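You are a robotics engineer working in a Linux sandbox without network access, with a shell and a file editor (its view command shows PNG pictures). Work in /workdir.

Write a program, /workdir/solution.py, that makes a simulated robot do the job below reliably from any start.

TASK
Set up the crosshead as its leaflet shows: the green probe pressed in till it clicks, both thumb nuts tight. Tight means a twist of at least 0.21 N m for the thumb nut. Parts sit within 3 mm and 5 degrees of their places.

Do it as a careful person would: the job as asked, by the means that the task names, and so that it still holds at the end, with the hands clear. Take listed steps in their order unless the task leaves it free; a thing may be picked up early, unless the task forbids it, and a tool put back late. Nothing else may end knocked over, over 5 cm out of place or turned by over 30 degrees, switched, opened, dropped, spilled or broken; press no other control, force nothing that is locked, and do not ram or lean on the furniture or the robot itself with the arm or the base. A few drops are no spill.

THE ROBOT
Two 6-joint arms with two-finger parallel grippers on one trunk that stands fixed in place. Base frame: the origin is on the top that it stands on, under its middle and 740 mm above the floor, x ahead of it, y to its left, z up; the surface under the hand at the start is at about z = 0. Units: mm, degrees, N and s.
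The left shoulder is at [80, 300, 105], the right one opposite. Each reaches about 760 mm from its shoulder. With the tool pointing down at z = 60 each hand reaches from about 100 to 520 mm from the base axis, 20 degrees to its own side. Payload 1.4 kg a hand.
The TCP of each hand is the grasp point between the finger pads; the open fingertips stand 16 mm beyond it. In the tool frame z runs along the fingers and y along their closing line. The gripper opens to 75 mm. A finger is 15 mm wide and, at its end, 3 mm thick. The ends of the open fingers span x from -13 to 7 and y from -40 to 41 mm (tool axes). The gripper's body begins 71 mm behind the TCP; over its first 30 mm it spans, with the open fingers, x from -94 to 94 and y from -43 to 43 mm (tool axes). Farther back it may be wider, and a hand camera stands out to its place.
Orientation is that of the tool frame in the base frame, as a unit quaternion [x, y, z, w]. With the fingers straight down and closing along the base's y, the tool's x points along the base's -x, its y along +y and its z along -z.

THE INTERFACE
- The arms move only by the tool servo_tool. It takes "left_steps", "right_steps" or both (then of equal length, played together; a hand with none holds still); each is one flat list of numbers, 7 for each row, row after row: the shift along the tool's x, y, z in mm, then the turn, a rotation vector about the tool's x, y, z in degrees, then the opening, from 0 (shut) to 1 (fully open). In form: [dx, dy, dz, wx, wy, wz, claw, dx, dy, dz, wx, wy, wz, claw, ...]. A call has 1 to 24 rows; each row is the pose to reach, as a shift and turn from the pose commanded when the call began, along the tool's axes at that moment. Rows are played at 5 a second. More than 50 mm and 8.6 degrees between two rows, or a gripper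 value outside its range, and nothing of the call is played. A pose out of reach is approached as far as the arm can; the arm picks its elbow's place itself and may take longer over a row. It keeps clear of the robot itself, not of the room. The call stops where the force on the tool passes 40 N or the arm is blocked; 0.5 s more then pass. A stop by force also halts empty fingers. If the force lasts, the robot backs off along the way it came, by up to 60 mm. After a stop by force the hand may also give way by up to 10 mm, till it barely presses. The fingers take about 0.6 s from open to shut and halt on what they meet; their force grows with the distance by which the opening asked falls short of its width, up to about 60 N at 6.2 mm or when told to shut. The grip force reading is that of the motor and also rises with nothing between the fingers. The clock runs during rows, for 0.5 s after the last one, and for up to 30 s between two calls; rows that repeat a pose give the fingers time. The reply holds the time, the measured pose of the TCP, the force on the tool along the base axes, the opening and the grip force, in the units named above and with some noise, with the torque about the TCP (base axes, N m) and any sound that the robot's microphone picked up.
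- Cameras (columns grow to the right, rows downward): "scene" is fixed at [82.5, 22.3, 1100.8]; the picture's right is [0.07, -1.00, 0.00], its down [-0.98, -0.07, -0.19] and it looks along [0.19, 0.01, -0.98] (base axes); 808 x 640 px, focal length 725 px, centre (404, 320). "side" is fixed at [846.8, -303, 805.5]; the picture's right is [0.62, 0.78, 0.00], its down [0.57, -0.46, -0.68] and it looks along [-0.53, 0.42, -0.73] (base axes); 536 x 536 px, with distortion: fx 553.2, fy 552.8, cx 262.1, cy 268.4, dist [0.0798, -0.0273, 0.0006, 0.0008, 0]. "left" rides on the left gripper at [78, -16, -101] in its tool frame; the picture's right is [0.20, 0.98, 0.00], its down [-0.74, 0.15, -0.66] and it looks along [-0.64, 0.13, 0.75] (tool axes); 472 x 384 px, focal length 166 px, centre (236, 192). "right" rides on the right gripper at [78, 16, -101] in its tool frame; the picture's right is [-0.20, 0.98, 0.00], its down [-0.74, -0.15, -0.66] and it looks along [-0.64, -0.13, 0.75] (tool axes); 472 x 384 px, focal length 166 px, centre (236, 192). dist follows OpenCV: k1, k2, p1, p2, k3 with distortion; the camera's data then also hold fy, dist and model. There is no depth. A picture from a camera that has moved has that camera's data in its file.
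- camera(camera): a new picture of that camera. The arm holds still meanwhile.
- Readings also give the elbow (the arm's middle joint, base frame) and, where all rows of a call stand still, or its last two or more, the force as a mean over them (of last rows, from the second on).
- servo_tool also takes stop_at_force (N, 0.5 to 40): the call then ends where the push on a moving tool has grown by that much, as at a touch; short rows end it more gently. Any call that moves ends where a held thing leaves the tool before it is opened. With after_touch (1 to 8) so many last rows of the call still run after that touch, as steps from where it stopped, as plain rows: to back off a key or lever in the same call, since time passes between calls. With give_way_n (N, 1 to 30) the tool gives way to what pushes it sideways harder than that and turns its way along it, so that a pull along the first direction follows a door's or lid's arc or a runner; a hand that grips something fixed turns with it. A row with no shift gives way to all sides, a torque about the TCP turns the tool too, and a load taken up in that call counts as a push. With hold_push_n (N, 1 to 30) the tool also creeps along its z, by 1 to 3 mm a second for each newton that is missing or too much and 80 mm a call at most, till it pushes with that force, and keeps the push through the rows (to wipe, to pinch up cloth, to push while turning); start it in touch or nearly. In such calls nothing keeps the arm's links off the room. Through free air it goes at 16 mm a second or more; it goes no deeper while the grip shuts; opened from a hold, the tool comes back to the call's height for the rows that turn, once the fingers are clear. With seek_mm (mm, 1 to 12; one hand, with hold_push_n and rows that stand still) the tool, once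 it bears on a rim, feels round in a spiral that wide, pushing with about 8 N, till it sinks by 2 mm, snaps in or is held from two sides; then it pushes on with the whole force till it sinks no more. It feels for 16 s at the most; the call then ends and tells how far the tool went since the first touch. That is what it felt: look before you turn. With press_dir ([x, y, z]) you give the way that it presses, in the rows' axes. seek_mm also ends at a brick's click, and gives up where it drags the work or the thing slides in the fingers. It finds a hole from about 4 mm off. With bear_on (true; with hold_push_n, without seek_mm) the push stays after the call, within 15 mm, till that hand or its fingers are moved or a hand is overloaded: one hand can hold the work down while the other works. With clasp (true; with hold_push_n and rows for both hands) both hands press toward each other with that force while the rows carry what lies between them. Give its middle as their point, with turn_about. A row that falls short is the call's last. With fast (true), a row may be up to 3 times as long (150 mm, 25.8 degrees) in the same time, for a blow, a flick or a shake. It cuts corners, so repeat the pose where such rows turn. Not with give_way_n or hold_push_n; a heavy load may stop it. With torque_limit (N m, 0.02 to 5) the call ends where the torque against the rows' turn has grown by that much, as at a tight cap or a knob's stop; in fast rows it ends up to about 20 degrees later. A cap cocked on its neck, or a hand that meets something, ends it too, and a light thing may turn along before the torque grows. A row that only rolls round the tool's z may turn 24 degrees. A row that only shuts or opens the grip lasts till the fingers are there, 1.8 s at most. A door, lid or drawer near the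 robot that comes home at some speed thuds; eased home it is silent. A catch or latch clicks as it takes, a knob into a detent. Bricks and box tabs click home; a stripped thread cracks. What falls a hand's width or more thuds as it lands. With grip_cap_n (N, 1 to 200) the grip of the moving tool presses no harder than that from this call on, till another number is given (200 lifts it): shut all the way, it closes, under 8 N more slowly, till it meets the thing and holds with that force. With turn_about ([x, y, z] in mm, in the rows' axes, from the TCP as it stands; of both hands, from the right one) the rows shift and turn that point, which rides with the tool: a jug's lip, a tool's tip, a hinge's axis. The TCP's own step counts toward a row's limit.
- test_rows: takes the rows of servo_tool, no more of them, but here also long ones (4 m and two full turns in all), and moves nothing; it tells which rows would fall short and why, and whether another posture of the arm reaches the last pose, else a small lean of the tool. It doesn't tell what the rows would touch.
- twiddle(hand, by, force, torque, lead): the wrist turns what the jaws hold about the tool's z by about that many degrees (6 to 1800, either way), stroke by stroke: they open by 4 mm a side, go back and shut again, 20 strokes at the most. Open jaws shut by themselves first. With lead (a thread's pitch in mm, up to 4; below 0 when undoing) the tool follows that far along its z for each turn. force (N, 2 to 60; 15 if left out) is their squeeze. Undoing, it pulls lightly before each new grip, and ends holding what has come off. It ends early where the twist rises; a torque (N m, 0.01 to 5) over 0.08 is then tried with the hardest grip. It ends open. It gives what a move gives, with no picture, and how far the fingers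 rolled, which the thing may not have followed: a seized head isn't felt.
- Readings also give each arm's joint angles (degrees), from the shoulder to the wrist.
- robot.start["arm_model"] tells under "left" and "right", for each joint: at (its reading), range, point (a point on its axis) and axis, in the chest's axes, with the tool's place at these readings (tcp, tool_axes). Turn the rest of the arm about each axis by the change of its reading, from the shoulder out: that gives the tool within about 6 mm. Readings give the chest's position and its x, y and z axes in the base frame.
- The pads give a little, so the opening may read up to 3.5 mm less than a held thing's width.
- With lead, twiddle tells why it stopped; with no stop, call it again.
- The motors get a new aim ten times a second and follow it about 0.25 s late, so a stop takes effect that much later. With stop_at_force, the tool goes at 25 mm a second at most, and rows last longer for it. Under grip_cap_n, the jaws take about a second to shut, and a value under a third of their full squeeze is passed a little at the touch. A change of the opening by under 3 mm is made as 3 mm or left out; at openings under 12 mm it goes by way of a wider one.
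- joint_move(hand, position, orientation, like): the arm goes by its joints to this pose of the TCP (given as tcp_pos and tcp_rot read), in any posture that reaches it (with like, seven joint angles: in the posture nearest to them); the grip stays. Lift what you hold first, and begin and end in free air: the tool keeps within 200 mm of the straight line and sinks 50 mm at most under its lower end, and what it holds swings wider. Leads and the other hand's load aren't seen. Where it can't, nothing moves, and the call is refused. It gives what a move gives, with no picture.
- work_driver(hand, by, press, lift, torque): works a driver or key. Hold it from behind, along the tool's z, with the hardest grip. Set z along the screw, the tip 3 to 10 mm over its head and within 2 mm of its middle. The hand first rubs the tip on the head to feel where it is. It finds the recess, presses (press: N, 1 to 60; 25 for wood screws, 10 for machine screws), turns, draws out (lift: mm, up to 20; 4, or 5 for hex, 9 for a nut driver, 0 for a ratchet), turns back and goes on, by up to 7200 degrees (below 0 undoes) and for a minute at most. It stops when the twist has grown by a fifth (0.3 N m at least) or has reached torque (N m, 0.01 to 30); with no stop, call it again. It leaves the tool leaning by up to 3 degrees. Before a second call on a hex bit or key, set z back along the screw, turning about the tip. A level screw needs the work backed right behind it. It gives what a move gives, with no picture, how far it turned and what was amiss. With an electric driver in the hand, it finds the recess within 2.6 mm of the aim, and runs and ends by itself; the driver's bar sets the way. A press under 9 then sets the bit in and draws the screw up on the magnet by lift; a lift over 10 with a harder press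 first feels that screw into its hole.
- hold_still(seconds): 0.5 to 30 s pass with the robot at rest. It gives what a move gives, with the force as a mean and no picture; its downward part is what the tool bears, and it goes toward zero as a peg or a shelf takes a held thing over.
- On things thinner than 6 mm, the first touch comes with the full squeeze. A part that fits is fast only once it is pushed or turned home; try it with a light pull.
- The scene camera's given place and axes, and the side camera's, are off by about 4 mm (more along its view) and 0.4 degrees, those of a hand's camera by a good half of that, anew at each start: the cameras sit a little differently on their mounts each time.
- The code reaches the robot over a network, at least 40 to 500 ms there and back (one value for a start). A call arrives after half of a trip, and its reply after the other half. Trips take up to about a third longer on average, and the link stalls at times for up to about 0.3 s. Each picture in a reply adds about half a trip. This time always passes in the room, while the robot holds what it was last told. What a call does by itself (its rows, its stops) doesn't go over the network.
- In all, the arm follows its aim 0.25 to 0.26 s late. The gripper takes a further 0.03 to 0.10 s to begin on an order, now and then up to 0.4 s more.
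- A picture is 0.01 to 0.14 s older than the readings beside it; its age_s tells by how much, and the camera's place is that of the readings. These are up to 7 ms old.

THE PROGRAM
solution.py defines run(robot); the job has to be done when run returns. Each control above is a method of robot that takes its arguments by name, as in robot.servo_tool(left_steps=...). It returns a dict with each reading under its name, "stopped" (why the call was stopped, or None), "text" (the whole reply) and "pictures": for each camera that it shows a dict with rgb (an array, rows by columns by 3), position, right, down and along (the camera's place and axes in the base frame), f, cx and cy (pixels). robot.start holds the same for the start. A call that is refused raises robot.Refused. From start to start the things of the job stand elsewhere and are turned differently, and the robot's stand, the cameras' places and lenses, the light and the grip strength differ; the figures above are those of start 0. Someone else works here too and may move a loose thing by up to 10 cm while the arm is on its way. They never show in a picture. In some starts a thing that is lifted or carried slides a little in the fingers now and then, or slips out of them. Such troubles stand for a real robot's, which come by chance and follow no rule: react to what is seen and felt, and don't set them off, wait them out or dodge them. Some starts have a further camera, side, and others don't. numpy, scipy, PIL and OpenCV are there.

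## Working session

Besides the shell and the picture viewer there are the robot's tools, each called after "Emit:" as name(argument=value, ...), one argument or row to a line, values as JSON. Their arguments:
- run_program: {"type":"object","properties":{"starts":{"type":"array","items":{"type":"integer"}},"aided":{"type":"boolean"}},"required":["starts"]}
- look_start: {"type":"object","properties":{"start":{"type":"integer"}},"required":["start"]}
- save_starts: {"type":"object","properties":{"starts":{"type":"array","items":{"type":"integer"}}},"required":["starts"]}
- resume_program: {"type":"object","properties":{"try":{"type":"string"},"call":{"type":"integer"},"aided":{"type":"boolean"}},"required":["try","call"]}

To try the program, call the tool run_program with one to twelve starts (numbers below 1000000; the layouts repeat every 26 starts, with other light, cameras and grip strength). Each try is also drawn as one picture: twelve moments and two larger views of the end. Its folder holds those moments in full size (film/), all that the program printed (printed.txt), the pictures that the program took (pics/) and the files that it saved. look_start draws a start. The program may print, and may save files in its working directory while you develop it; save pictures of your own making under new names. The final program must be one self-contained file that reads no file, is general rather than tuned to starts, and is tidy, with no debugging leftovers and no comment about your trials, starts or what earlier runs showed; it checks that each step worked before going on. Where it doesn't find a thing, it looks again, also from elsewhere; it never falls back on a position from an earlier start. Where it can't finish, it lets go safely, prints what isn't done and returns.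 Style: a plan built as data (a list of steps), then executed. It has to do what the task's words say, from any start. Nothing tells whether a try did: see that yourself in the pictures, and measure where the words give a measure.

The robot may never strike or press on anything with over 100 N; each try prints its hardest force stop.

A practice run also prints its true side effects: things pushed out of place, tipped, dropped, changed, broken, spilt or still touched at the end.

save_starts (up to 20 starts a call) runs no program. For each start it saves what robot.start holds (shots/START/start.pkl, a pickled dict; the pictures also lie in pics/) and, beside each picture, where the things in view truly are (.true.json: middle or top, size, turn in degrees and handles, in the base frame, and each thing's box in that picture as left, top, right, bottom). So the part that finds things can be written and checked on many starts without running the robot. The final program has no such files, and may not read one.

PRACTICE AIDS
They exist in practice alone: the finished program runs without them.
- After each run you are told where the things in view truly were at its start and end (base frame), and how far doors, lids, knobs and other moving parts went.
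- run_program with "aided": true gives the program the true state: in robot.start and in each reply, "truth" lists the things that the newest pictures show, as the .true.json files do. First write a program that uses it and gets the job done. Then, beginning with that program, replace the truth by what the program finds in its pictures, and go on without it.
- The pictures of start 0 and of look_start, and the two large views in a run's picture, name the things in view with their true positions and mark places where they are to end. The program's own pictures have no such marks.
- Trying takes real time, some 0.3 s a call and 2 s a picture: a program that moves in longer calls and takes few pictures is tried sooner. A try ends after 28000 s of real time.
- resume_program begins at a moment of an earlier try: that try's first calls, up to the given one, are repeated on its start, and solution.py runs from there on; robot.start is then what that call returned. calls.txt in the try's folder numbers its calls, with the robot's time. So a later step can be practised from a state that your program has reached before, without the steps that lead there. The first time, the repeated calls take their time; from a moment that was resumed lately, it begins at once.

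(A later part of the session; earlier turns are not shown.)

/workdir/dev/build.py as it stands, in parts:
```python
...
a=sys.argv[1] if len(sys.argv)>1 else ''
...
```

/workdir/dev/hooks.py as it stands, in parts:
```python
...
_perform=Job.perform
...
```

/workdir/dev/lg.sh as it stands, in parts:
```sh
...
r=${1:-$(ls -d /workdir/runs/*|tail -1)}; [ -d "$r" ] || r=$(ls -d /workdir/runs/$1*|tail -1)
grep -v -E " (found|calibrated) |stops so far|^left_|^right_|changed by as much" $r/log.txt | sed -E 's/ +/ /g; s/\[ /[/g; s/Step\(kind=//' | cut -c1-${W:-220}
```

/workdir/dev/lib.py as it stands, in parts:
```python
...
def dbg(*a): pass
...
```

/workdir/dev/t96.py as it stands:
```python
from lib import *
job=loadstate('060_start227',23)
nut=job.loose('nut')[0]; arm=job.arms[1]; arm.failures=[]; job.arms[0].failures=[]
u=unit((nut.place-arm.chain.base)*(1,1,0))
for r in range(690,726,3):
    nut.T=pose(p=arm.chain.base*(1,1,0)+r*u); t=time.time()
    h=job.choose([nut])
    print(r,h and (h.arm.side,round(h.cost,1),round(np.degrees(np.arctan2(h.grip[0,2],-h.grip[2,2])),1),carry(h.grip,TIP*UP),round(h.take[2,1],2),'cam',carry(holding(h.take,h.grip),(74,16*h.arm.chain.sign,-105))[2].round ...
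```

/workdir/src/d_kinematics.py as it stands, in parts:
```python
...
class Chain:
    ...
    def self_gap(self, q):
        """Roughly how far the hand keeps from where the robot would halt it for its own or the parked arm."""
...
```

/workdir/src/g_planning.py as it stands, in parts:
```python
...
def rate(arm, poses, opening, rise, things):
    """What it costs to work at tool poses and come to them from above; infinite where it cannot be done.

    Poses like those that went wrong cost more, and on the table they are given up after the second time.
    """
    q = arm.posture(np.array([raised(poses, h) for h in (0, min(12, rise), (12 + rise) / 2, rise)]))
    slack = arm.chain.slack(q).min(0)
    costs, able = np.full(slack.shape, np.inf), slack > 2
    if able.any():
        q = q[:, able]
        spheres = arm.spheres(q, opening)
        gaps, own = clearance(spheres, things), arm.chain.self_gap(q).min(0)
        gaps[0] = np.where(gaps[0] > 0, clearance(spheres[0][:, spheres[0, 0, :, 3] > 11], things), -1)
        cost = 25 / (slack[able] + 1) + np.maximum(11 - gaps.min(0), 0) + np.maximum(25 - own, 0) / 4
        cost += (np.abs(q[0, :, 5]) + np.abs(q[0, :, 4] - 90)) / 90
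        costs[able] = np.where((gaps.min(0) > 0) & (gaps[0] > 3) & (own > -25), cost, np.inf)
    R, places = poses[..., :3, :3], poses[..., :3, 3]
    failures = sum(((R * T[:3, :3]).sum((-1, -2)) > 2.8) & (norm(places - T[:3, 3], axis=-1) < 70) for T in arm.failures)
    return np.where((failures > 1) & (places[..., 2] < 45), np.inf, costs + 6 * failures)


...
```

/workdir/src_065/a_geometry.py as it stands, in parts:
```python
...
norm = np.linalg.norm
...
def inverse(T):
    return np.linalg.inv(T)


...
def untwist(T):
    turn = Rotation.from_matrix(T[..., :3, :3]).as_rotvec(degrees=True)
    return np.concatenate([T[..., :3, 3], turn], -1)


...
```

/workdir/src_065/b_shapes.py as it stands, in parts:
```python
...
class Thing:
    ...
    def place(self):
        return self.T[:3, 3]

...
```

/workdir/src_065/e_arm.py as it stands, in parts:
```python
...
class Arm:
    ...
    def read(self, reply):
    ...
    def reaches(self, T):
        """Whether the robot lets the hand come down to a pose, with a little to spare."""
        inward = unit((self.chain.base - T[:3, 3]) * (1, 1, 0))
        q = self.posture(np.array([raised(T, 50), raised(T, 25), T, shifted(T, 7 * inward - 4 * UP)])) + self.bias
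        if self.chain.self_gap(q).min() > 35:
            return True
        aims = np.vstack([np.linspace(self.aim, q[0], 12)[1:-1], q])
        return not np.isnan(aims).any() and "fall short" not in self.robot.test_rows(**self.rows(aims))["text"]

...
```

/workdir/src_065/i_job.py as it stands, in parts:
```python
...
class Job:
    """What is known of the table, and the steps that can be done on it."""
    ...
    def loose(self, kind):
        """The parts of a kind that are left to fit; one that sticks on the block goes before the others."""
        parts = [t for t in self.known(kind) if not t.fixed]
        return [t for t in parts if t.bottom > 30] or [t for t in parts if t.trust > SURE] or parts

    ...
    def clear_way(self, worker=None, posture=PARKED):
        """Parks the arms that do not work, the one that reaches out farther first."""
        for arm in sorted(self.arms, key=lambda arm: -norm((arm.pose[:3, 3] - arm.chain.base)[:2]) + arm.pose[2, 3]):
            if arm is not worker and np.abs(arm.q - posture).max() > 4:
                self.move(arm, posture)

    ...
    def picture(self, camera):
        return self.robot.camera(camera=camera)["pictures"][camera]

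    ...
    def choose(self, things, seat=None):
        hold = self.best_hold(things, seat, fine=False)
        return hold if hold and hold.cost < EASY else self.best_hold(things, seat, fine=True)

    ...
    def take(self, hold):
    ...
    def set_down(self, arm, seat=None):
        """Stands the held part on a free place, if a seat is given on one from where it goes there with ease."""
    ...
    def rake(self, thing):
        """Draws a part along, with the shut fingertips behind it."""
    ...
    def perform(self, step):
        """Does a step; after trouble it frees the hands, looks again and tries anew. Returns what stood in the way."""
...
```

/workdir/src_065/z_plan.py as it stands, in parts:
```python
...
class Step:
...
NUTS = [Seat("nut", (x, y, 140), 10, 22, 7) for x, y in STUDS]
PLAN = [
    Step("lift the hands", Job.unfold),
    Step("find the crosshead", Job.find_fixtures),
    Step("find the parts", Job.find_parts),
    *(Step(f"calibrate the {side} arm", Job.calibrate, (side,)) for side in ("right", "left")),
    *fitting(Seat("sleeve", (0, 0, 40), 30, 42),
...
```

```bash
cd /workdir && python - <<'E'
def sub(f,a,b):
    s=open(f).read(); assert s.count(a)==1,(f,a,s.count(a)); open(f,'w').write(s.replace(a,b))
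sub('src/e_arm.py','''        if self.chain.self_gap(q).min() > 35:
            return True
''','''        if not (self.chain.self_gap(q) < 35).any():
            return True
''')
sub('src/g_planning.py','''        cost += (np.abs(q[0, :, 5]) + np.abs(q[0, :, 4] - 90)) / 90
''','''        cost += (np.abs(q[0, :, 5]) + np.abs(q[0, :, 4] - 90)) / 90 + np.maximum(36 - q[-1, :, 2], 0)
''')
E
cd dev && python t96.py | sed 's/np.float64//g'; cd .. && cat > dev/e15.py <<'E'
def devrun(robot):
    job=Job(robot)
    for k in range(5): job.perform(PLAN[k])
    def far(job,seat):
        for _ in range(6):
            reach=lambda t:min(norm((t.place-a.chain.base)[:2]) for a in job.arms)
            nuts=[t for t in job.loose('nut') if reach(t)>540]
            dbg('NUTS',*[(t.place[:2].round().tolist(),round(reach(t))) for t in nuts])
            if not nuts or _t.time()-_T0>900: return
            nut=min(nuts,key=reach)
            if hold:=job.choose([nut]):
                job.take(hold); dbg('GRIP',untwist(inverse(hold.grip)@inverse(hold.arm.grip))); job.set_down(hold.arm,seat)
            else: job.rake(nut)
    job.fit=lambda seat:None
    dbg('RESULT',_perform(job,Step('far',far,(NUTS[0],))))
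    job.clear_way(); job.picture('scene')
E
python dev/build.py dev/e15.py
```

```text
690 ('right', (10.5), (50.0), array([4.66, 0.  , 9.71]), (0.0), 'cam', (30.8), array([26.93, 63.95, 41.61, 19.46, 86.65, -2.34])) 0.0
693 ('right', (13.2), (50.0), array([4.66, 0.  , 9.71]), (0.17), 'cam', (33.3), array([27.21, 63.73, 42.68, 18.  , 92.06, 14.95])) 2.0
696 ('right', (15.5), (50.0), array([4.66, 0.  , 9.71]), (0.17), 'cam', (33.3), array([27.2 , 65.16, 39.86, 19.38, 92.06, 14.95])) 1.9
699 ('right', (18.5), (52.5), array([ 4.03,  0.  , 11.86]), (0.0), 'cam', (26.8), array([27.88, 64.08, 42.53, 15.97, 91.34,  1.34])) 1.9
702 ('right', (19.3), (52.5), array([5.03, 0.  , 9.86]), (0.17), 'cam', (27.4), array([26.4 , 64.62, 42.6 , 14.62, 88.11, 11.33])) 1.8
705 ('right', (21.1), (52.5), array([5.03, 0.  , 9.86]), (0.17), 'cam', (27.4), array([27.4 , 65.95, 39.95, 16.11, 92.92, 14.91])) 1.7
708 ('right', (26.0), (52.5), array([5.03, 0.  , 9.86]), (0.17), 'cam', (27.4), array([27.39, 67.55, 36.78, 17.68, 92.91, 14.9 ])) 1.7
711 ('right', (32.7), (52.5), array([ 1.53,  0.  , 12.36]), (0.17), 'cam', (29.9), array([27.42, 67.25, 36.82, 17.94, 92.93, 14.92])) 1.6
714 ('right', (40.6), (52.5), array([ 1.53,  0.  , 12.36]), (0.17), 'cam', (29.9), array([27.41, 69.11, 33.13, 19.77, 92.92, 14.91])) 1.5
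717 None 1.5
720 None 1.5
723 None 1.4
2368 lines
```

Emit:
run_program(
  starts=[253,240,227,214,201,188,175,162,149,136],
)

```text
start 253: the program ran to its end; ended at 149 s after 82 calls; force stops 0; side effects: none; picture: runs/068_start253/film.png
truly, at the start (base frame, mm): flow sleeve middle [277.0, 608.0, 20.0], turned 95.0 degrees; brass guider middle [441.0, 282.0, 22.0], turned -78.0 degrees; melt ring middle [414.0, 410.0, 8.0], turned 46.0 degrees; die carrier middle [184.0, 351.0, 11.0], turned -156.0 degrees; nosed die middle [431.0, 495.0, 13.0], turned -80.0 degrees; clamp plate middle [318.0, 23.0, 5.0], turned 21.0 degrees; thrust collar middle [327.0, -120.0, 5.0], turned 97.0 degrees; thrust collar middle [480.0, 209.0, 5.0], turned 140.0 degrees; cartridge heater middle [499.0, -130.0, 29.0], turned -94.0 degrees; cartridge heater middle [408.0, 67.0, 29.0], turned -56.0 degrees; cartridge heater middle [226.0, 19.0, 29.0], turned 116.0 degrees; cartridge heater middle [439.0, 194.0, 29.0], turned 98.0 degrees; thumb nut middle [682.0, 22.0, 7.0], turned -31.0 degrees; thumb nut middle [565.0, -14.0, 7.0], turned -114.0 degrees; heat probe middle [470.0, 95.0, 45.0], turned -90.0 degrees; crosshead leaflet middle [653.0, 283.0, 133.0], turned -93.0 degrees
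truly, at the end (base frame, mm): flow sleeve middle [277.0, 608.0, 20.0], turned 95.0 degrees; brass guider middle [441.0, 282.0, 22.0], turned -78.0 degrees; melt ring middle [414.0, 410.0, 8.0], turned 46.0 degrees; die carrier middle [184.0, 351.0, 11.0], turned -156.0 degrees; nosed die middle [431.0, 495.0, 13.0], turned -80.0 degrees; clamp plate middle [318.0, 23.0, 5.0], turned 21.0 degrees; thrust collar middle [327.0, -120.0, 5.0], turned 97.0 degrees; thrust collar middle [480.0, 209.0, 5.0], turned 140.0 degrees; cartridge heater middle [499.0, -130.0, 29.0], turned -94.0 degrees; cartridge heater middle [408.0, 67.0, 29.0], turned -56.0 degrees; cartridge heater middle [226.0, 19.0, 29.0], turned 116.0 degrees; cartridge heater middle [439.0, 194.0, 29.0], turned 98.0 degrees; thumb nut middle [136.0, 63.0, 7.0], turned 34.0 degrees; thumb nut middle [163.0, 177.0, 7.0], turned -44.0 degrees; heat probe middle [470.0, 95.0, 45.0], turned -90.0 degrees

start 240: the program ran to its end; ended at 204 s after 83 calls; force stops 0; side effects: none; picture: runs/068_start240/film.png
truly, at the start (base frame, mm): flow sleeve middle [278.0, -59.0, 20.0], turned 22.0 degrees; brass guider middle [164.0, -105.0, 22.0], turned -130.0 degrees; melt ring middle [413.0, -1.0, 8.0], turned 141.0 degrees; die carrier middle [379.0, 172.0, 11.0], turned 48.0 degrees; nosed die middle [346.0, 58.0, 13.0], turned 62.0 degrees; clamp plate middle [259.0, -361.0, 5.0], turned 22.0 degrees; thrust collar middle [386.0, -341.0, 5.0], turned -93.0 degrees; thrust collar middle [497.0, -43.0, 5.0], turned -73.0 degrees; cartridge heater middle [462.0, -250.0, 29.0], turned -135.0 degrees; cartridge heater middle [487.0, -122.0, 29.0], turned -105.0 degrees;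 cartridge heater middle [660.0, -359.0, 29.0], turned -143.0 degrees; cartridge heater middle [386.0, -406.0, 29.0], turned 83.0 degrees; thumb nut middle [759.0, -179.0, 7.0], turned -142.0 degrees; thumb nut middle [719.0, -416.0, 7.0], turned 29.0 degrees; heat probe middle [548.0, -166.0, 45.0], turned -45.0 degrees; tooling clipboard middle [244.0, 392.0, 6.0], turned -38.0 degrees
truly, at the end (base frame, mm): flow sleeve middle [278.0, -59.0, 20.0], turned 22.0 degrees; brass guider middle [164.0, -105.0, 22.0], turned -130.0 degrees; melt ring middle [413.0, -1.0, 8.0], turned 141.0 degrees; die carrier middle [379.0, 172.0, 11.0], turned 48.0 degrees; nosed die middle [346.0, 58.0, 13.0], turned 62.0 degrees; clamp plate middle [259.0, -361.0, 5.0], turned 22.0 degrees; thrust collar middle [386.0, -341.0, 5.0], turned -93.0 degrees; thrust collar middle [497.0, -43.0, 5.0], turned -73.0 degrees; cartridge heater middle [462.0, -250.0, 29.0], turned -135.0 degrees; cartridge heater middle [487.0, -122.0, 29.0], turned -105.0 degrees; cartridge heater middle [660.0, -359.0, 29.0], turned -143.0 degrees; cartridge heater middle [386.0, -406.0, 29.0], turned 83.0 degrees; thumb nut middle [759.0, -179.0, 7.0], turned -142.0 degrees; thumb nut middle [246.0, -271.0, 7.0], turned 81.0 degrees; heat probe middle [548.0, -166.0, 45.0], turned -45.0 degrees

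start 227: the program ran to its end; ended at 160 s after 84 calls; force stops 0; side effects: none; picture: runs/068_start227/film.png
truly, at the start (base frame, mm): flow sleeve middle [277.0, 608.0, 20.0], turned 95.0 degrees; brass guider middle [441.0, 282.0, 22.0], turned -78.0 degrees; melt ring middle [414.0, 410.0, 8.0], turned 46.0 degrees; die carrier middle [184.0, 351.0, 11.0], turned -156.0 degrees; nosed die middle [431.0, 495.0, 13.0], turned -80.0 degrees; clamp plate middle [318.0, 23.0, 5.0], turned 21.0 degrees; thrust collar middle [327.0, -120.0, 5.0], turned 97.0 degrees; thrust collar middle [480.0, 209.0, 5.0], turned 140.0 degrees; cartridge heater middle [499.0, -130.0, 29.0], turned -94.0 degrees; cartridge heater middle [408.0, 67.0, 29.0], turned -56.0 degrees; cartridge heater middle [226.0, 19.0, 29.0], turned 116.0 degrees; cartridge heater middle [439.0, 194.0, 29.0], turned 98.0 degrees; thumb nut middle [682.0, 22.0, 7.0], turned -31.0 degrees; thumb nut middle [565.0, -14.0, 7.0], turned -114.0 degrees; heat probe middle [470.0, 95.0, 45.0], turned -90.0 degrees; crosshead leaflet middle [653.0, 283.0, 133.0], turned -93.0 degrees
truly, at the end (base frame, mm): flow sleeve middle [277.0, 608.0, 20.0], turned 95.0 degrees; brass guider middle [441.0, 282.0, 22.0], turned -78.0 degrees; melt ring middle [414.0, 410.0, 8.0], turned 46.0 degrees; die carrier middle [184.0, 351.0, 11.0], turned -156.0 degrees; nosed die middle [431.0, 495.0, 13.0], turned -80.0 degrees; clamp plate middle [318.0, 23.0, 5.0], turned 21.0 degrees; thrust collar middle [327.0, -120.0, 5.0], turned 97.0 degrees; thrust collar middle [480.0, 209.0, 5.0], turned 140.0 degrees; cartridge heater middle [499.0, -130.0, 29.0], turned -94.0 degrees; cartridge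 heater middle [408.0, 67.0, 29.0], turned -56.0 degrees; cartridge heater middle [226.0, 19.0, 29.0], turned 116.0 degrees; cartridge heater middle [439.0, 194.0, 29.0], turned 98.0 degrees; thumb nut middle [186.0, 222.0, 7.0], turned 50.0 degrees; thumb nut middle [151.0, 156.0, 7.0], turned -74.0 degrees; heat probe middle [470.0, 95.0, 45.0], turned -90.0 degrees

start 214: the program ran to its end; ended at 437 s after 141 calls; force stops 0; side effects: none; picture: runs/068_start214/film.png
truly, at the start (base frame, mm): flow sleeve middle [278.0, -59.0, 20.0], turned 22.0 degrees; brass guider middle [164.0, -105.0, 22.0], turned -130.0 degrees; melt ring middle [413.0, -1.0, 8.0], turned 141.0 degrees; die carrier middle [379.0, 172.0, 11.0], turned 48.0 degrees; nosed die middle [346.0, 58.0, 13.0], turned 62.0 degrees; clamp plate middle [259.0, -361.0, 5.0], turned 22.0 degrees; thrust collar middle [386.0, -341.0, 5.0], turned -93.0 degrees; thrust collar middle [497.0, -43.0, 5.0], turned -73.0 degrees; cartridge heater middle [462.0, -250.0, 29.0], turned -135.0 degrees; cartridge heater middle [487.0, -122.0, 29.0], turned -105.0 degrees; cartridge heater middle [660.0, -359.0, 29.0], turned -143.0 degrees; cartridge heater middle [386.0, -406.0, 29.0], turned 83.0 degrees; thumb nut middle [759.0, -179.0, 7.0], turned -142.0 degrees; thumb nut middle [719.0, -416.0, 7.0], turned 29.0 degrees; heat probe middle [548.0, -166.0, 45.0], turned -45.0 degrees; tooling clipboard middle [244.0, 392.0, 6.0], turned -38.0 degrees
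truly, at the end (base frame, mm): flow sleeve middle [278.0, -59.0, 20.0], turned 22.0 degrees; brass guider middle [164.0, -105.0, 22.0], turned -130.0 degrees; melt ring middle [413.0, -1.0, 8.0], turned 141.0 degrees; die carrier middle [379.0, 172.0, 11.0], turned 48.0 degrees; nosed die middle [346.0, 58.0, 13.0], turned 62.0 degrees; clamp plate middle [259.0, -361.0, 5.0], turned 22.0 degrees; thrust collar middle [386.0, -341.0, 5.0], turned -93.0 degrees; thrust collar middle [497.0, -43.0, 5.0], turned -73.0 degrees; cartridge heater middle [462.0, -250.0, 29.0], turned -135.0 degrees; cartridge heater middle [487.0, -122.0, 29.0], turned -105.0 degrees; cartridge heater middle [660.0, -359.0, 29.0], turned -143.0 degrees; cartridge heater middle [386.0, -406.0, 29.0], turned 83.0 degrees; thumb nut middle [724.0, -192.0, 7.0], turned -166.0 degrees; thumb nut middle [493.0, -355.0, 7.0], turned 23.0 degrees; heat probe middle [548.0, -166.0, 45.0], turned -45.0 degrees

start 201: the program ran to its end; ended at 188 s after 87 calls; force stops 0; side effects: none; picture: runs/068_start201/film.png
truly, at the start (base frame, mm): flow sleeve middle [277.0, 608.0, 20.0], turned 95.0 degrees; brass guider middle [441.0, 282.0, 22.0], turned -78.0 degrees; melt ring middle [414.0, 410.0, 8.0], turned 46.0 degrees; die carrier middle [184.0, 351.0, 11.0], turned -156.0 degrees; nosed die middle [431.0, 495.0, 13.0], turned -80.0 degrees; clamp plate middle [318.0, 23.0, 5.0], turned 21.0 degrees; thrust collar middle [327.0, -120.0, 5.0], turned 97.0 degrees; thrust collar middle [480.0, 209.0, 5.0], turned 140.0 degrees; cartridge heater middle [499.0, -130.0, 29.0], turned -94.0 degrees; cartridge heater middle [408.0, 67.0, 29.0], turned -56.0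 degrees; cartridge heater middle [226.0, 19.0, 29.0], turned 116.0 degrees; cartridge heater middle [439.0, 194.0, 29.0], turned 98.0 degrees; thumb nut middle [682.0, 22.0, 7.0], turned -31.0 degrees; thumb nut middle [565.0, -14.0, 7.0], turned -114.0 degrees; heat probe middle [470.0, 95.0, 45.0], turned -90.0 degrees; crosshead leaflet middle [653.0, 283.0, 133.0], turned -93.0 degrees
truly, at the end (base frame, mm): flow sleeve middle [277.0, 608.0, 20.0], turned 95.0 degrees; brass guider middle [441.0, 282.0, 22.0], turned -78.0 degrees; melt ring middle [414.0, 410.0, 8.0], turned 46.0 degrees; die carrier middle [184.0, 351.0, 11.0], turned -156.0 degrees; nosed die middle [431.0, 495.0, 13.0], turned -80.0 degrees; clamp plate middle [318.0, 23.0, 5.0], turned 21.0 degrees; thrust collar middle [327.0, -120.0, 5.0], turned 97.0 degrees; thrust collar middle [480.0, 209.0, 5.0], turned 140.0 degrees; cartridge heater middle [499.0, -130.0, 29.0], turned -94.0 degrees; cartridge heater middle [408.0, 67.0, 29.0], turned -56.0 degrees; cartridge heater middle [226.0, 19.0, 29.0], turned 116.0 degrees; cartridge heater middle [439.0, 194.0, 29.0], turned 98.0 degrees; thumb nut middle [190.0, 216.0, 7.0], turned 38.0 degrees; thumb nut middle [158.0, 148.0, 7.0], turned -34.0 degrees; heat probe middle [470.0, 95.0, 45.0], turned -90.0 degrees

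start 188: the program ran to its end; ended at 617 s after 224 calls; force stops 0; side effects: none; picture: runs/068_start188/film.png
truly, at the start (base frame, mm): flow sleeve middle [278.0, -59.0, 20.0], turned 22.0 degrees; brass guider middle [164.0, -105.0, 22.0], turned -130.0 degrees; melt ring middle [413.0, -1.0, 8.0], turned 141.0 degrees; die carrier middle [379.0, 172.0, 11.0], turned 48.0 degrees; nosed die middle [346.0, 58.0, 13.0], turned 62.0 degrees; clamp plate middle [259.0, -361.0, 5.0], turned 22.0 degrees; thrust collar middle [386.0, -341.0, 5.0], turned -93.0 degrees; thrust collar middle [497.0, -43.0, 5.0], turned -73.0 degrees; cartridge heater middle [462.0, -250.0, 29.0], turned -135.0 degrees; cartridge heater middle [487.0, -122.0, 29.0], turned -105.0 degrees; cartridge heater middle [660.0, -359.0, 29.0], turned -143.0 degrees; cartridge heater middle [386.0, -406.0, 29.0], turned 83.0 degrees; thumb nut middle [759.0, -179.0, 7.0], turned -142.0 degrees; thumb nut middle [719.0, -416.0, 7.0], turned 29.0 degrees; heat probe middle [548.0, -166.0, 45.0], turned -45.0 degrees; tooling clipboard middle [244.0, 392.0, 6.0], turned -38.0 degrees
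truly, at the end (base frame, mm): flow sleeve middle [278.0, -59.0, 20.0], turned 22.0 degrees; brass guider middle [164.0, -105.0, 22.0], turned -130.0 degrees; melt ring middle [413.0, -1.0, 8.0], turned 141.0 degrees; die carrier middle [379.0, 172.0, 11.0], turned 48.0 degrees; nosed die middle [346.0, 58.0, 13.0], turned 62.0 degrees; clamp plate middle [259.0, -361.0, 5.0], turned 22.0 degrees; thrust collar middle [386.0, -341.0, 5.0], turned -93.0 degrees; thrust collar middle [497.0, -43.0, 5.0], turned -73.0 degrees; cartridge heater middle [462.0, -250.0, 29.0], turned -135.0 degrees; cartridge heater middle [487.0, -122.0, 29.0], turned -105.0 degrees; cartridge heater middle [660.0, -359.0, 29.0], turned -143.0 degrees; cartridge heater middle [386.0, -406.0, 29.0], turned 83.0 degrees; thumb nut middle [248.0, -263.0, 7.0], turned -142.0 degrees; thumb nut middle [490.0, -354.0, 7.0], turned 44.0 degrees; heat probe middle [548.0, -166.0, 45.0], turned -45.0 degrees

start 175: the program ran to its end; ended at 971 s after 302 calls; force stops 1, the hardest at 40 N; side effects: none; picture: runs/068_start175/film.png
truly, at the start (base frame, mm): flow sleeve middle [277.0, 608.0, 20.0], turned 95.0 degrees; brass guider middle [441.0, 282.0, 22.0], turned -78.0 degrees; melt ring middle [414.0, 410.0, 8.0], turned 46.0 degrees; die carrier middle [184.0, 351.0, 11.0], turned -156.0 degrees; nosed die middle [431.0, 495.0, 13.0], turned -80.0 degrees; clamp plate middle [318.0, 23.0, 5.0], turned 21.0 degrees; thrust collar middle [327.0, -120.0, 5.0], turned 97.0 degrees; thrust collar middle [480.0, 209.0, 5.0], turned 140.0 degrees; cartridge heater middle [499.0, -130.0, 29.0], turned -94.0 degrees; cartridge heater middle [408.0, 67.0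, 29.0], turned -56.0 degrees; cartridge heater middle [226.0, 19.0, 29.0], turned 116.0 degrees; cartridge heater middle [439.0, 194.0, 29.0], turned 98.0 degrees; thumb nut middle [682.0, 22.0, 7.0], turned -31.0 degrees; thumb nut middle [565.0, -14.0, 7.0], turned -114.0 degrees; heat probe middle [470.0, 95.0, 45.0], turned -90.0 degrees; crosshead leaflet middle [653.0, 283.0, 133.0], turned -93.0 degrees
truly, at the end (base frame, mm): flow sleeve middle [277.0, 608.0, 20.0], turned 95.0 degrees; brass guider middle [441.0, 282.0, 22.0], turned -78.0 degrees; melt ring middle [414.0, 410.0, 8.0], turned 46.0 degrees; die carrier middle [184.0, 351.0, 11.0], turned -156.0 degrees; nosed die middle [431.0, 495.0, 13.0], turned -80.0 degrees; clamp plate middle [318.0, 23.0, 5.0], turned 21.0 degrees; thrust collar middle [327.0, -120.0, 5.0], turned 97.0 degrees; thrust collar middle [480.0, 209.0, 5.0], turned 140.0 degrees; cartridge heater middle [499.0, -130.0, 29.0], turned -94.0 degrees; cartridge heater middle [408.0, 67.0, 29.0], turned -56.0 degrees; cartridge heater middle [226.0, 19.0, 29.0], turned 116.0 degrees; cartridge heater middle [439.0, 194.0, 29.0], turned 98.0 degrees; thumb nut middle [691.0, 45.0, 7.0], turned -18.0 degrees; thumb nut middle [179.0, 180.0, 7.0], turned -34.0 degrees; heat probe middle [470.0, 95.0, 45.0], turned -90.0 degrees

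start 162: the program ran to its end; ended at 471 s after 142 calls; force stops 0; side effects: none; picture: runs/068_start162/film.png
truly, at the start (base frame, mm): flow sleeve middle [278.0, -59.0, 20.0], turned 22.0 degrees; brass guider middle [164.0, -105.0, 22.0], turned -130.0 degrees; melt ring middle [413.0, -1.0, 8.0], turned 141.0 degrees; die carrier middle [379.0, 172.0, 11.0], turned 48.0 degrees; nosed die middle [346.0, 58.0, 13.0], turned 62.0 degrees; clamp plate middle [259.0, -361.0, 5.0], turned 22.0 degrees; thrust collar middle [386.0, -341.0, 5.0], turned -93.0 degrees; thrust collar middle [497.0, -43.0, 5.0], turned -73.0 degrees; cartridge heater middle [462.0, -250.0, 29.0], turned -135.0 degrees; cartridge heater middle [487.0, -122.0, 29.0], turned -105.0 degrees; cartridge heater middle [660.0, -359.0, 29.0], turned -143.0 degrees; cartridge heater middle [386.0, -406.0, 29.0], turned 83.0 degrees; thumb nut middle [759.0, -179.0, 7.0], turned -142.0 degrees; thumb nut middle [719.0, -416.0, 7.0], turned 29.0 degrees; heat probe middle [548.0, -166.0, 45.0], turned -45.0 degrees; tooling clipboard middle [244.0, 392.0, 6.0], turned -38.0 degrees
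truly, at the end (base frame, mm): flow sleeve middle [278.0, -59.0, 20.0], turned 22.0 degrees; brass guider middle [164.0, -105.0, 22.0], turned -130.0 degrees; melt ring middle [413.0, -1.0, 8.0], turned 141.0 degrees; die carrier middle [379.0, 172.0, 11.0], turned 48.0 degrees; nosed die middle [346.0, 58.0, 13.0], turned 62.0 degrees; clamp plate middle [259.0, -361.0, 5.0], turned 22.0 degrees; thrust collar middle [386.0, -341.0, 5.0], turned -93.0 degrees; thrust collar middle [497.0, -43.0, 5.0], turned -73.0 degrees; cartridge heater middle [462.0, -250.0, 29.0], turned -135.0 degrees; cartridge heater middle [487.0, -122.0, 29.0], turned -105.0 degrees; cartridge heater middle [660.0, -359.0, 29.0], turned -143.0 degrees; cartridge heater middle [386.0, -406.0, 29.0], turned 83.0 degrees; thumb nut middle [717.0, -192.0, 7.0], turned -155.0 degrees; thumb nut middle [535.0, -330.0, 7.0], turned 21.0 degrees; heat probe middle [548.0, -166.0, 45.0], turned -45.0 degrees

start 149: the program ran to its end; ended at 176 s after 100 calls; force stops 0; side effects: none; picture: runs/068_start149/film.png
truly, at the start (base frame, mm): flow sleeve middle [277.0, 608.0, 20.0], turned 95.0 degrees; brass guider middle [441.0, 282.0, 22.0], turned -78.0 degrees; melt ring middle [414.0, 410.0, 8.0], turned 46.0 degrees; die carrier middle [184.0, 351.0, 11.0], turned -156.0 degrees; nosed die middle [431.0, 495.0, 13.0], turned -80.0 degrees; clamp plate middle [318.0, 23.0, 5.0], turned 21.0 degrees; thrust collar middle [327.0, -120.0, 5.0], turned 97.0 degrees; thrust collar middle [480.0, 209.0, 5.0], turned 140.0 degrees; cartridge heater middle [499.0, -130.0, 29.0], turned -94.0 degrees; cartridge heater middle [408.0, 67.0, 29.0], turned -56.0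 degrees; cartridge heater middle [226.0, 19.0, 29.0], turned 116.0 degrees; cartridge heater middle [439.0, 194.0, 29.0], turned 98.0 degrees; thumb nut middle [682.0, 22.0, 7.0], turned -31.0 degrees; thumb nut middle [565.0, -14.0, 7.0], turned -114.0 degrees; heat probe middle [470.0, 95.0, 45.0], turned -90.0 degrees; crosshead leaflet middle [653.0, 283.0, 133.0], turned -93.0 degrees
truly, at the end (base frame, mm): flow sleeve middle [277.0, 608.0, 20.0], turned 95.0 degrees; brass guider middle [441.0, 282.0, 22.0], turned -78.0 degrees; melt ring middle [414.0, 410.0, 8.0], turned 46.0 degrees; die carrier middle [184.0, 351.0, 11.0], turned -156.0 degrees; nosed die middle [431.0, 495.0, 13.0], turned -80.0 degrees; clamp plate middle [318.0, 23.0, 5.0], turned 21.0 degrees; thrust collar middle [327.0, -120.0, 5.0], turned 97.0 degrees; thrust collar middle [480.0, 209.0, 5.0], turned 140.0 degrees; cartridge heater middle [499.0, -130.0, 29.0], turned -94.0 degrees; cartridge heater middle [408.0, 67.0, 29.0], turned -56.0 degrees; cartridge heater middle [226.0, 19.0, 29.0], turned 116.0 degrees; cartridge heater middle [439.0, 194.0, 29.0], turned 98.0 degrees; thumb nut middle [144.0, 35.0, 7.0], turned 59.0 degrees; thumb nut middle [261.0, 81.0, 7.0], turned -64.0 degrees; heat probe middle [470.0, 95.0, 45.0], turned -90.0 degrees

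start 136: the program ran to its end; ended at 417 s after 144 calls; force stops 0; side effects: none; picture: runs/068_start136/film.png
truly, at the start (base frame, mm): flow sleeve middle [278.0, -59.0, 20.0], turned 22.0 degrees; brass guider middle [164.0, -105.0, 22.0], turned -130.0 degrees; melt ring middle [413.0, -1.0, 8.0], turned 141.0 degrees; die carrier middle [379.0, 172.0, 11.0], turned 48.0 degrees; nosed die middle [346.0, 58.0, 13.0], turned 62.0 degrees; clamp plate middle [259.0, -361.0, 5.0], turned 22.0 degrees; thrust collar middle [386.0, -341.0, 5.0], turned -93.0 degrees; thrust collar middle [497.0, -43.0, 5.0], turned -73.0 degrees; cartridge heater middle [462.0, -250.0, 29.0], turned -135.0 degrees; cartridge heater middle [487.0, -122.0, 29.0], turned -105.0 degrees; cartridge heater middle [660.0, -359.0, 29.0], turned -143.0 degrees; cartridge heater middle [386.0, -406.0, 29.0], turned 83.0 degrees; thumb nut middle [759.0, -179.0, 7.0], turned -142.0 degrees; thumb nut middle [719.0, -416.0, 7.0], turned 29.0 degrees; heat probe middle [548.0, -166.0, 45.0], turned -45.0 degrees; tooling clipboard middle [244.0, 392.0, 6.0], turned -38.0 degrees
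truly, at the end (base frame, mm): flow sleeve middle [278.0, -59.0, 20.0], turned 22.0 degrees; brass guider middle [164.0, -105.0, 22.0], turned -130.0 degrees; melt ring middle [413.0, -1.0, 8.0], turned 141.0 degrees; die carrier middle [379.0, 172.0, 11.0], turned 48.0 degrees; nosed die middle [346.0, 58.0, 13.0], turned 62.0 degrees; clamp plate middle [259.0, -361.0, 5.0], turned 22.0 degrees; thrust collar middle [386.0, -341.0, 5.0], turned -93.0 degrees; thrust collar middle [497.0, -43.0, 5.0], turned -73.0 degrees; cartridge heater middle [462.0, -250.0, 29.0], turned -135.0 degrees; cartridge heater middle [487.0, -122.0, 29.0], turned -105.0 degrees; cartridge heater middle [660.0, -359.0, 29.0], turned -143.0 degrees; cartridge heater middle [386.0, -406.0, 29.0], turned 83.0 degrees; thumb nut middle [720.0, -196.0, 7.0], turned -151.0 degrees; thumb nut middle [249.0, -260.0, 7.0], turned 80.0 degrees; heat probe middle [548.0, -166.0, 45.0], turned -45.0 degrees
```

```bash
cd /workdir; for s in 175 240 214 188; do echo "== $s"; grep -E " (rake|TROUBLE|NUTS|hold|GRIP|RESULT|STOPPED|KEY|leaflet|shut) " runs/068_start$s/log.txt | sed -E 's/ +/ /g' | cut -c1-150 | head -48; done
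```

```text
== 175
3 t12 leaflet 1.09 [569.17 290.34] -3.00
38 t110 NUTS ([697.0, 24.0], 694) ([580.0, -13.0], 594)
38 t110 hold nut right 8.56 tilt 30 [1.51 0. 8.25] 30 bank 0.00
44 t126 TROUBLE the nut is not where it was seen
66 t201 NUTS ([568.0, -71.0], 558) ([685.0, 24.0], 683)
66 t201 hold nut right 3.79 tilt 25 [0.81 0. 7.82] 0 bank 0.00
75 t215 shut 26.90 56.40 [ 0.88 0.21 -0.19 0.2 0.09 -0.18] [0.26 0.38 0.05]
77 t217 GRIP [-1.19 0.04 0.31 0.17 0.25 -0.17]
87 t234 NUTS ([685.0, 24.0], 683)
87 t234 hold nut right 16.95 tilt 50 [4.66 0. 9.71] 15 bank 0.17
91 t246 TROUBLE the right arm does not reach there
116 t336 NUTS ([689.0, 23.0], 688)
116 t336 hold nut right 21.08 tilt 53 [ 4.03 0. 11.86] 40 bank 0.00
127 t354 shut 0.00 43.10 [-5.67 -1.06 -2.48 0.19 -0.49 -0.08] [-0.25 0.05 -0.23]
127 t354 TROUBLE the fingers missed the nut
152 t444 NUTS ([692.0, 30.0], 687)
152 t444 hold nut right 26.57 tilt 53 [5.03 0. 9.86] 15 bank 0.17
165 t473 shut 0.00 38.80 [-4.21 -0.21 -0.73 -0.24 -0.49 0.23] [-4.05 -2.02 -0.31]
165 t473 TROUBLE the fingers missed the nut
190 t561 NUTS ([718.0, 39.0], 708)
190 t561 rake right -174.30 [ 0.59 0.64 -0.5 ] [-0.46 -0.24 -0.85]
228 t703 NUTS ([711.0, 41.0], 701)
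228 t703 rake right -174.26 [ 0.58 0.64 -0.5 ] [-0.46 -0.25 -0.85]
264 t836 NUTS ([688.0, 45.0], 678)
264 t836 rake right -96.52 [ 0.66 0.44 -0.61] [0.29 0.6 0.75]
272 t874 STOPPED stopped in row 1 (right hand): the force on the tool passed its limit at 40 N (the readings are from after the stop); the commanded p
272 t874 TROUBLE the right hand was held back
299 t962 NUTS ([700.0, 47.0], 688)
299 t962 RESULT None
== 240
3 t11 leaflet 1.09 [570.86 -10.37] 45.00
32 t70 NUTS ([770.0, -175.0], 721) ([730.0, -411.0], 679)
32 t70 hold nut right 23.38 tilt 53 [5.03 0. 9.86] 0 bank 0.17
43 t90 shut 27.00 53.90 [ 1.67 -1.22 0.49 -0.05 -0.13 -0.06] [ 2.43 -0.12 -0.01]
45 t91 GRIP [ 1.41 -0.14 -0.19 -0.09 -0.14 -0.01]
57 t108 NUTS ([770.0, -175.0], 721)
57 t108 rake right -133.08 [ 0.87 0.15 -0.46] [0.37 0.41 0.83]
62 t140 TROUBLE the nut is not where it was seen
80 t197 RESULT None
== 214
3 t11 leaflet 1.13 [561.87 -26.89] 42.00
31 t75 NUTS ([758.0, -188.0], 707) ([718.0, -424.0], 670)
31 t75 hold nut right 20.21 tilt 53 [5.03 0. 9.86] 0 bank 0.17
43 t98 shut 27.10 54.00 [ 0.73 -0.56 1.13 -0.22 -0.2 0.01] [-0.3 0.18 0.64]
45 t100 GRIP [ 0.99 -0.11 0.66 -0.24 -0.24 0.03]
57 t119 NUTS ([758.0, -188.0], 707)
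57 t119 rake right 158.08 [ 0.88 0.14 -0.46] [0.32 0.56 0.77]
70 t180 NUTS ([752.0, -188.0], 701)
70 t180 rake right -124.87 [ 0.83 0.13 -0.54] [0.44 0.42 0.79]
88 t241 NUTS ([749.0, -192.0], 697)
88 t241 rake right -130.33 [ 0.86 0.13 -0.5 ] [0.41 0.41 0.81]
105 t301 NUTS ([735.0, -197.0], 683)
105 t301 rake right -89.81 [ 0.82 0.05 -0.57] [0.32 0.79 0.53]
122 t360 NUTS ([734.0, -200.0], 681)
122 t360 rake right 177.45 [ 0.86 0.05 -0.5 ] [0.27 0.78 0.56]
138 t424 RESULT None
== 188
3 t11 leaflet 1.09 [561.13 -27.37] 42.00
31 t74 NUTS ([764.0, -189.0], 712) ([723.0, -425.0], 674)
31 t74 hold nut right 20.43 tilt 50 [4.66 0. 9.71] -15 bank 0.17
43 t96 shut 29.70 54.00 [-1.13 0.12 -0.22 -0.22 -0.32 -0.04] [ 1.87 -0.11 0.97]
45 t97 GRIP [-1.13 -0.05 -0.22 -0.22 -0.32 -0.04]
55 t111 NUTS ([764.0, -189.0], 712)
55 t111 rake right 159.99 [ 0.9 0.14 -0.42] [0.28 0.55 0.78]
69 t173 NUTS ([754.0, -188.0], 703)
69 t173 rake right -124.09 [ 0.84 0.06 -0.54] [0.48 0.38 0.79]
83 t230 NUTS ([751.0, -192.0], 699)
83 t230 rake right -153.76 [ 0.86 0.13 -0.5 ] [0.41 0.41 0.81]
101 t291 NUTS ([740.0, -196.0], 688)
101 t291 rake right -112.55 [ 0.82 0.05 -0.57] [0.46 0.53 0.71]
107 t322 TROUBLE the nut is not where it was seen
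122 t359 NUTS ([735.0, -193.0], 683)
122 t359 rake right -154.21 [ 0.86 0.14 -0.5 ] [0.11 0.89 0.43]
147 t435 NUTS ([723.0, -203.0], 670)
147 t435 rake right -152.61 [ 0.81 -0.09 -0.57] [0.39 0.83 0.41]
173 t507 NUTS ([707.0, -206.0], 654)
173 t507 rake right 153.20 [ 0.76 -0.23 -0.61] [0.47 0.84 0.27]
196 t579 NUTS ([695.0, -201.0], 642)
196 t579 hold nut right 24.54 tilt 45 [ 2.89 0. 11.39] 45 bank -0.17
206 t593 shut 26.90 54.30 [1.62 0.17 0.47 0.05 0.01 0.15] [-0.19 0.07 0.14]
208 t595 GRIP [1.62 0. 0.47 0.05 0.01 0.15]
221 t610 RESULT None
```

```bash
cd /workdir && for s in 253 227 201 149 162 136; do echo "== $s"; grep -E " (rake|TROUBLE|NUTS|hold|GRIP|RESULT|STOPPED|KEY|shut) " runs/068_start$s/log.txt | sed -E 's/ +/ /g' | cut -c1-130 | head -24; done
```

```text
== 253
32 t72 NUTS ([560.0, -11.0], 578) ([678.0, 25.0], 676)
32 t72 hold nut right 7.60 tilt 30 [1.51 0. 8.25] 10 bank 0.00
46 t95 shut 28.30 55.90 [-0.77 1.76 -0.49 -0.14 -0.25 0.16] [ 0.07 -0.21 -0.24]
48 t96 GRIP [-0.89 -0.21 -0.41 -0.11 -0.12 0.14]
58 t109 NUTS ([678.0, 25.0], 676)
58 t109 hold nut right 19.85 tilt 53 [5.03 0. 9.86] 15 bank 0.17
66 t121 shut 28.80 55.60 [ 2.29 -0.39 0.45 -0.1 0.45 -0.13] [0.82 0.28 0.25]
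68 t122 GRIP [ 3.05 -0.09 -0.32 -0.09 0.36 -0.14]
79 t140 RESULT None
== 227
32 t76 NUTS ([572.0, -23.0], 582) ([689.0, 13.0], 691)
32 t76 hold nut right 7.67 tilt 30 [1.51 0. 8.25] 20 bank 0.00
43 t96 shut 28.80 55.90 [ 0.8 0.37 0.44 -0.08 -0.2 0.03] [2.75 1.68 0.63]
45 t97 GRIP [ 1.74 0.25 0.49 -0.11 -0.19 0.04]
56 t112 NUTS ([689.0, 13.0], 691)
56 t112 hold nut right 19.38 tilt 53 [5.03 0. 9.86] 20 bank 0.17
65 t129 shut 29.60 56.70 [-0.44 1.37 -0.07 0.32 -0.19 -0.1 ] [2.79 1.34 0.26]
69 t132 GRIP [-0.74 0.06 -0.33 0.3 -0.24 -0.07]
81 t152 RESULT None
== 201
32 t85 NUTS ([569.0, -14.0], 584) ([687.0, 22.0], 685)
32 t85 hold nut left 7.11 tilt 45 [3.89 0. 9.39] -80 bank 0.00
42 t101 shut 28.10 56.00 [ 0.31 -0.12 0.24 0.01 0.21 -0.06] [-1.14 0.67 0.01]
44 t103 GRIP [ 1.39 0.04 0.33 0.01 0.27 -0.06]
54 t119 NUTS ([687.0, 22.0], 685)
54 t119 hold nut right 28.37 tilt 53 [5.03 0. 9.86] 15 bank 0.17
68 t151 shut 29.10 56.60 [ 0.6 -0.89 0.61 0.35 0.31 -0.07] [-3.34 -1.93 0.31]
70 t153 GRIP [ 0.3 -0.07 0.11 0.33 0.3 -0.05]
84 t179 RESULT None
== 149
42 t90 NUTS ([553.0, -2.0], 576) ([669.0, 34.0], 664)
42 t90 hold nut right 7.77 tilt 45 [3.89 0. 9.39] -270 bank 0.00
58 t116 shut 26.80 56.30 [-0.49 -0.04 -0.49 -0.07 0.23 0.12] [ 0.1 0.24 -0.6 ]
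60 t117 GRIP [-0.23 -0.18 0.16 -0.09 0.38 0.14]
70 t131 NUTS ([669.0, 34.0], 664)
70 t131 hold nut right 20.32 tilt 53 [5.03 0. 9.86] 15 bank 0.17
84 t152 shut 29.00 55.90 [-3.03 0.52 -1.68 0.12 -0.02 -0.03] [1.84 0.63 0.25]
86 t153 GRIP [-3.32 0.18 -1.39 0.12 0.02 -0.02]
97 t168 RESULT None
== 162
31 t80 NUTS ([748.0, -177.0], 699) ([709.0, -414.0], 659)
31 t80 hold nut right 20.64 tilt 53 [5.03 0. 9.86] 0 bank 0.17
45 t108 shut 26.90 53.90 [ 1.21 0.71 1.92 0.07 0.08 -0.01] [ 1.07 -0.69 0.64]
47 t109 GRIP [ 2.23 0.08 1.1 0.07 0.08 -0.01]
57 t128 NUTS ([748.0, -177.0], 699)
57 t128 rake right -178.21 [ 0.89 0.16 -0.42] [0.21 0.69 0.69]
71 t192 NUTS ([741.0, -178.0], 691)
71 t192 rake right -159.60 [ 0.86 0.23 -0.46] [0.26 0.59 0.77]
87 t266 NUTS ([732.0, -181.0], 683)
87 t266 rake right -152.83 [ 0.83 0.15 -0.54] [0.44 0.42 0.79]
105 t327 NUTS ([721.0, -185.0], 671)
105 t327 rake right -111.18 [ 0.82 -0. -0.57] [0.5 0.5 0.71]
122 t387 NUTS ([718.0, -191.0], 667)
122 t387 rake right 179.68 [ 0.83 0.14 -0.54] [0.12 0.9 0.42]
139 t458 RESULT None
== 136
32 t73 NUTS ([761.0, -182.0], 711) ([725.0, -419.0], 676)
32 t73 hold nut right 20.59 tilt 53 [5.03 0. 9.86] 0 bank 0.17
44 t95 shut 27.00 54.40 [ 0.37 -0.33 -1.01 0.13 0.09 0.01] [-2.17 0.4 0.13]
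46 t96 GRIP [ 2.41 0.13 -0.52 0.19 0.06 -0.07]
57 t114 NUTS ([761.0, -182.0], 711)
57 t114 rake right -157.97 [ 0.88 0.23 -0.42] [0.36 0.27 0.89]
74 t172 NUTS ([757.0, -183.0], 707)
74 t172 rake right -153.10 [ 0.87 0.15 -0.46] [0.31 0.56 0.77]
91 t235 NUTS ([752.0, -185.0], 701)
91 t235 rake right -129.74 [ 0.85 0.14 -0.5 ] [0.41 0.41 0.81]
107 t292 NUTS ([744.0, -192.0], 693)
107 t292 rake right -150.58 [ 0.84 0.06 -0.54] [0.43 0.53 0.73]
123 t349 NUTS ([738.0, -195.0], 686)
123 t349 rake right -152.39 [ 0.84 0.06 -0.54] [0.43 0.53 0.73]
141 t405 RESULT None
```

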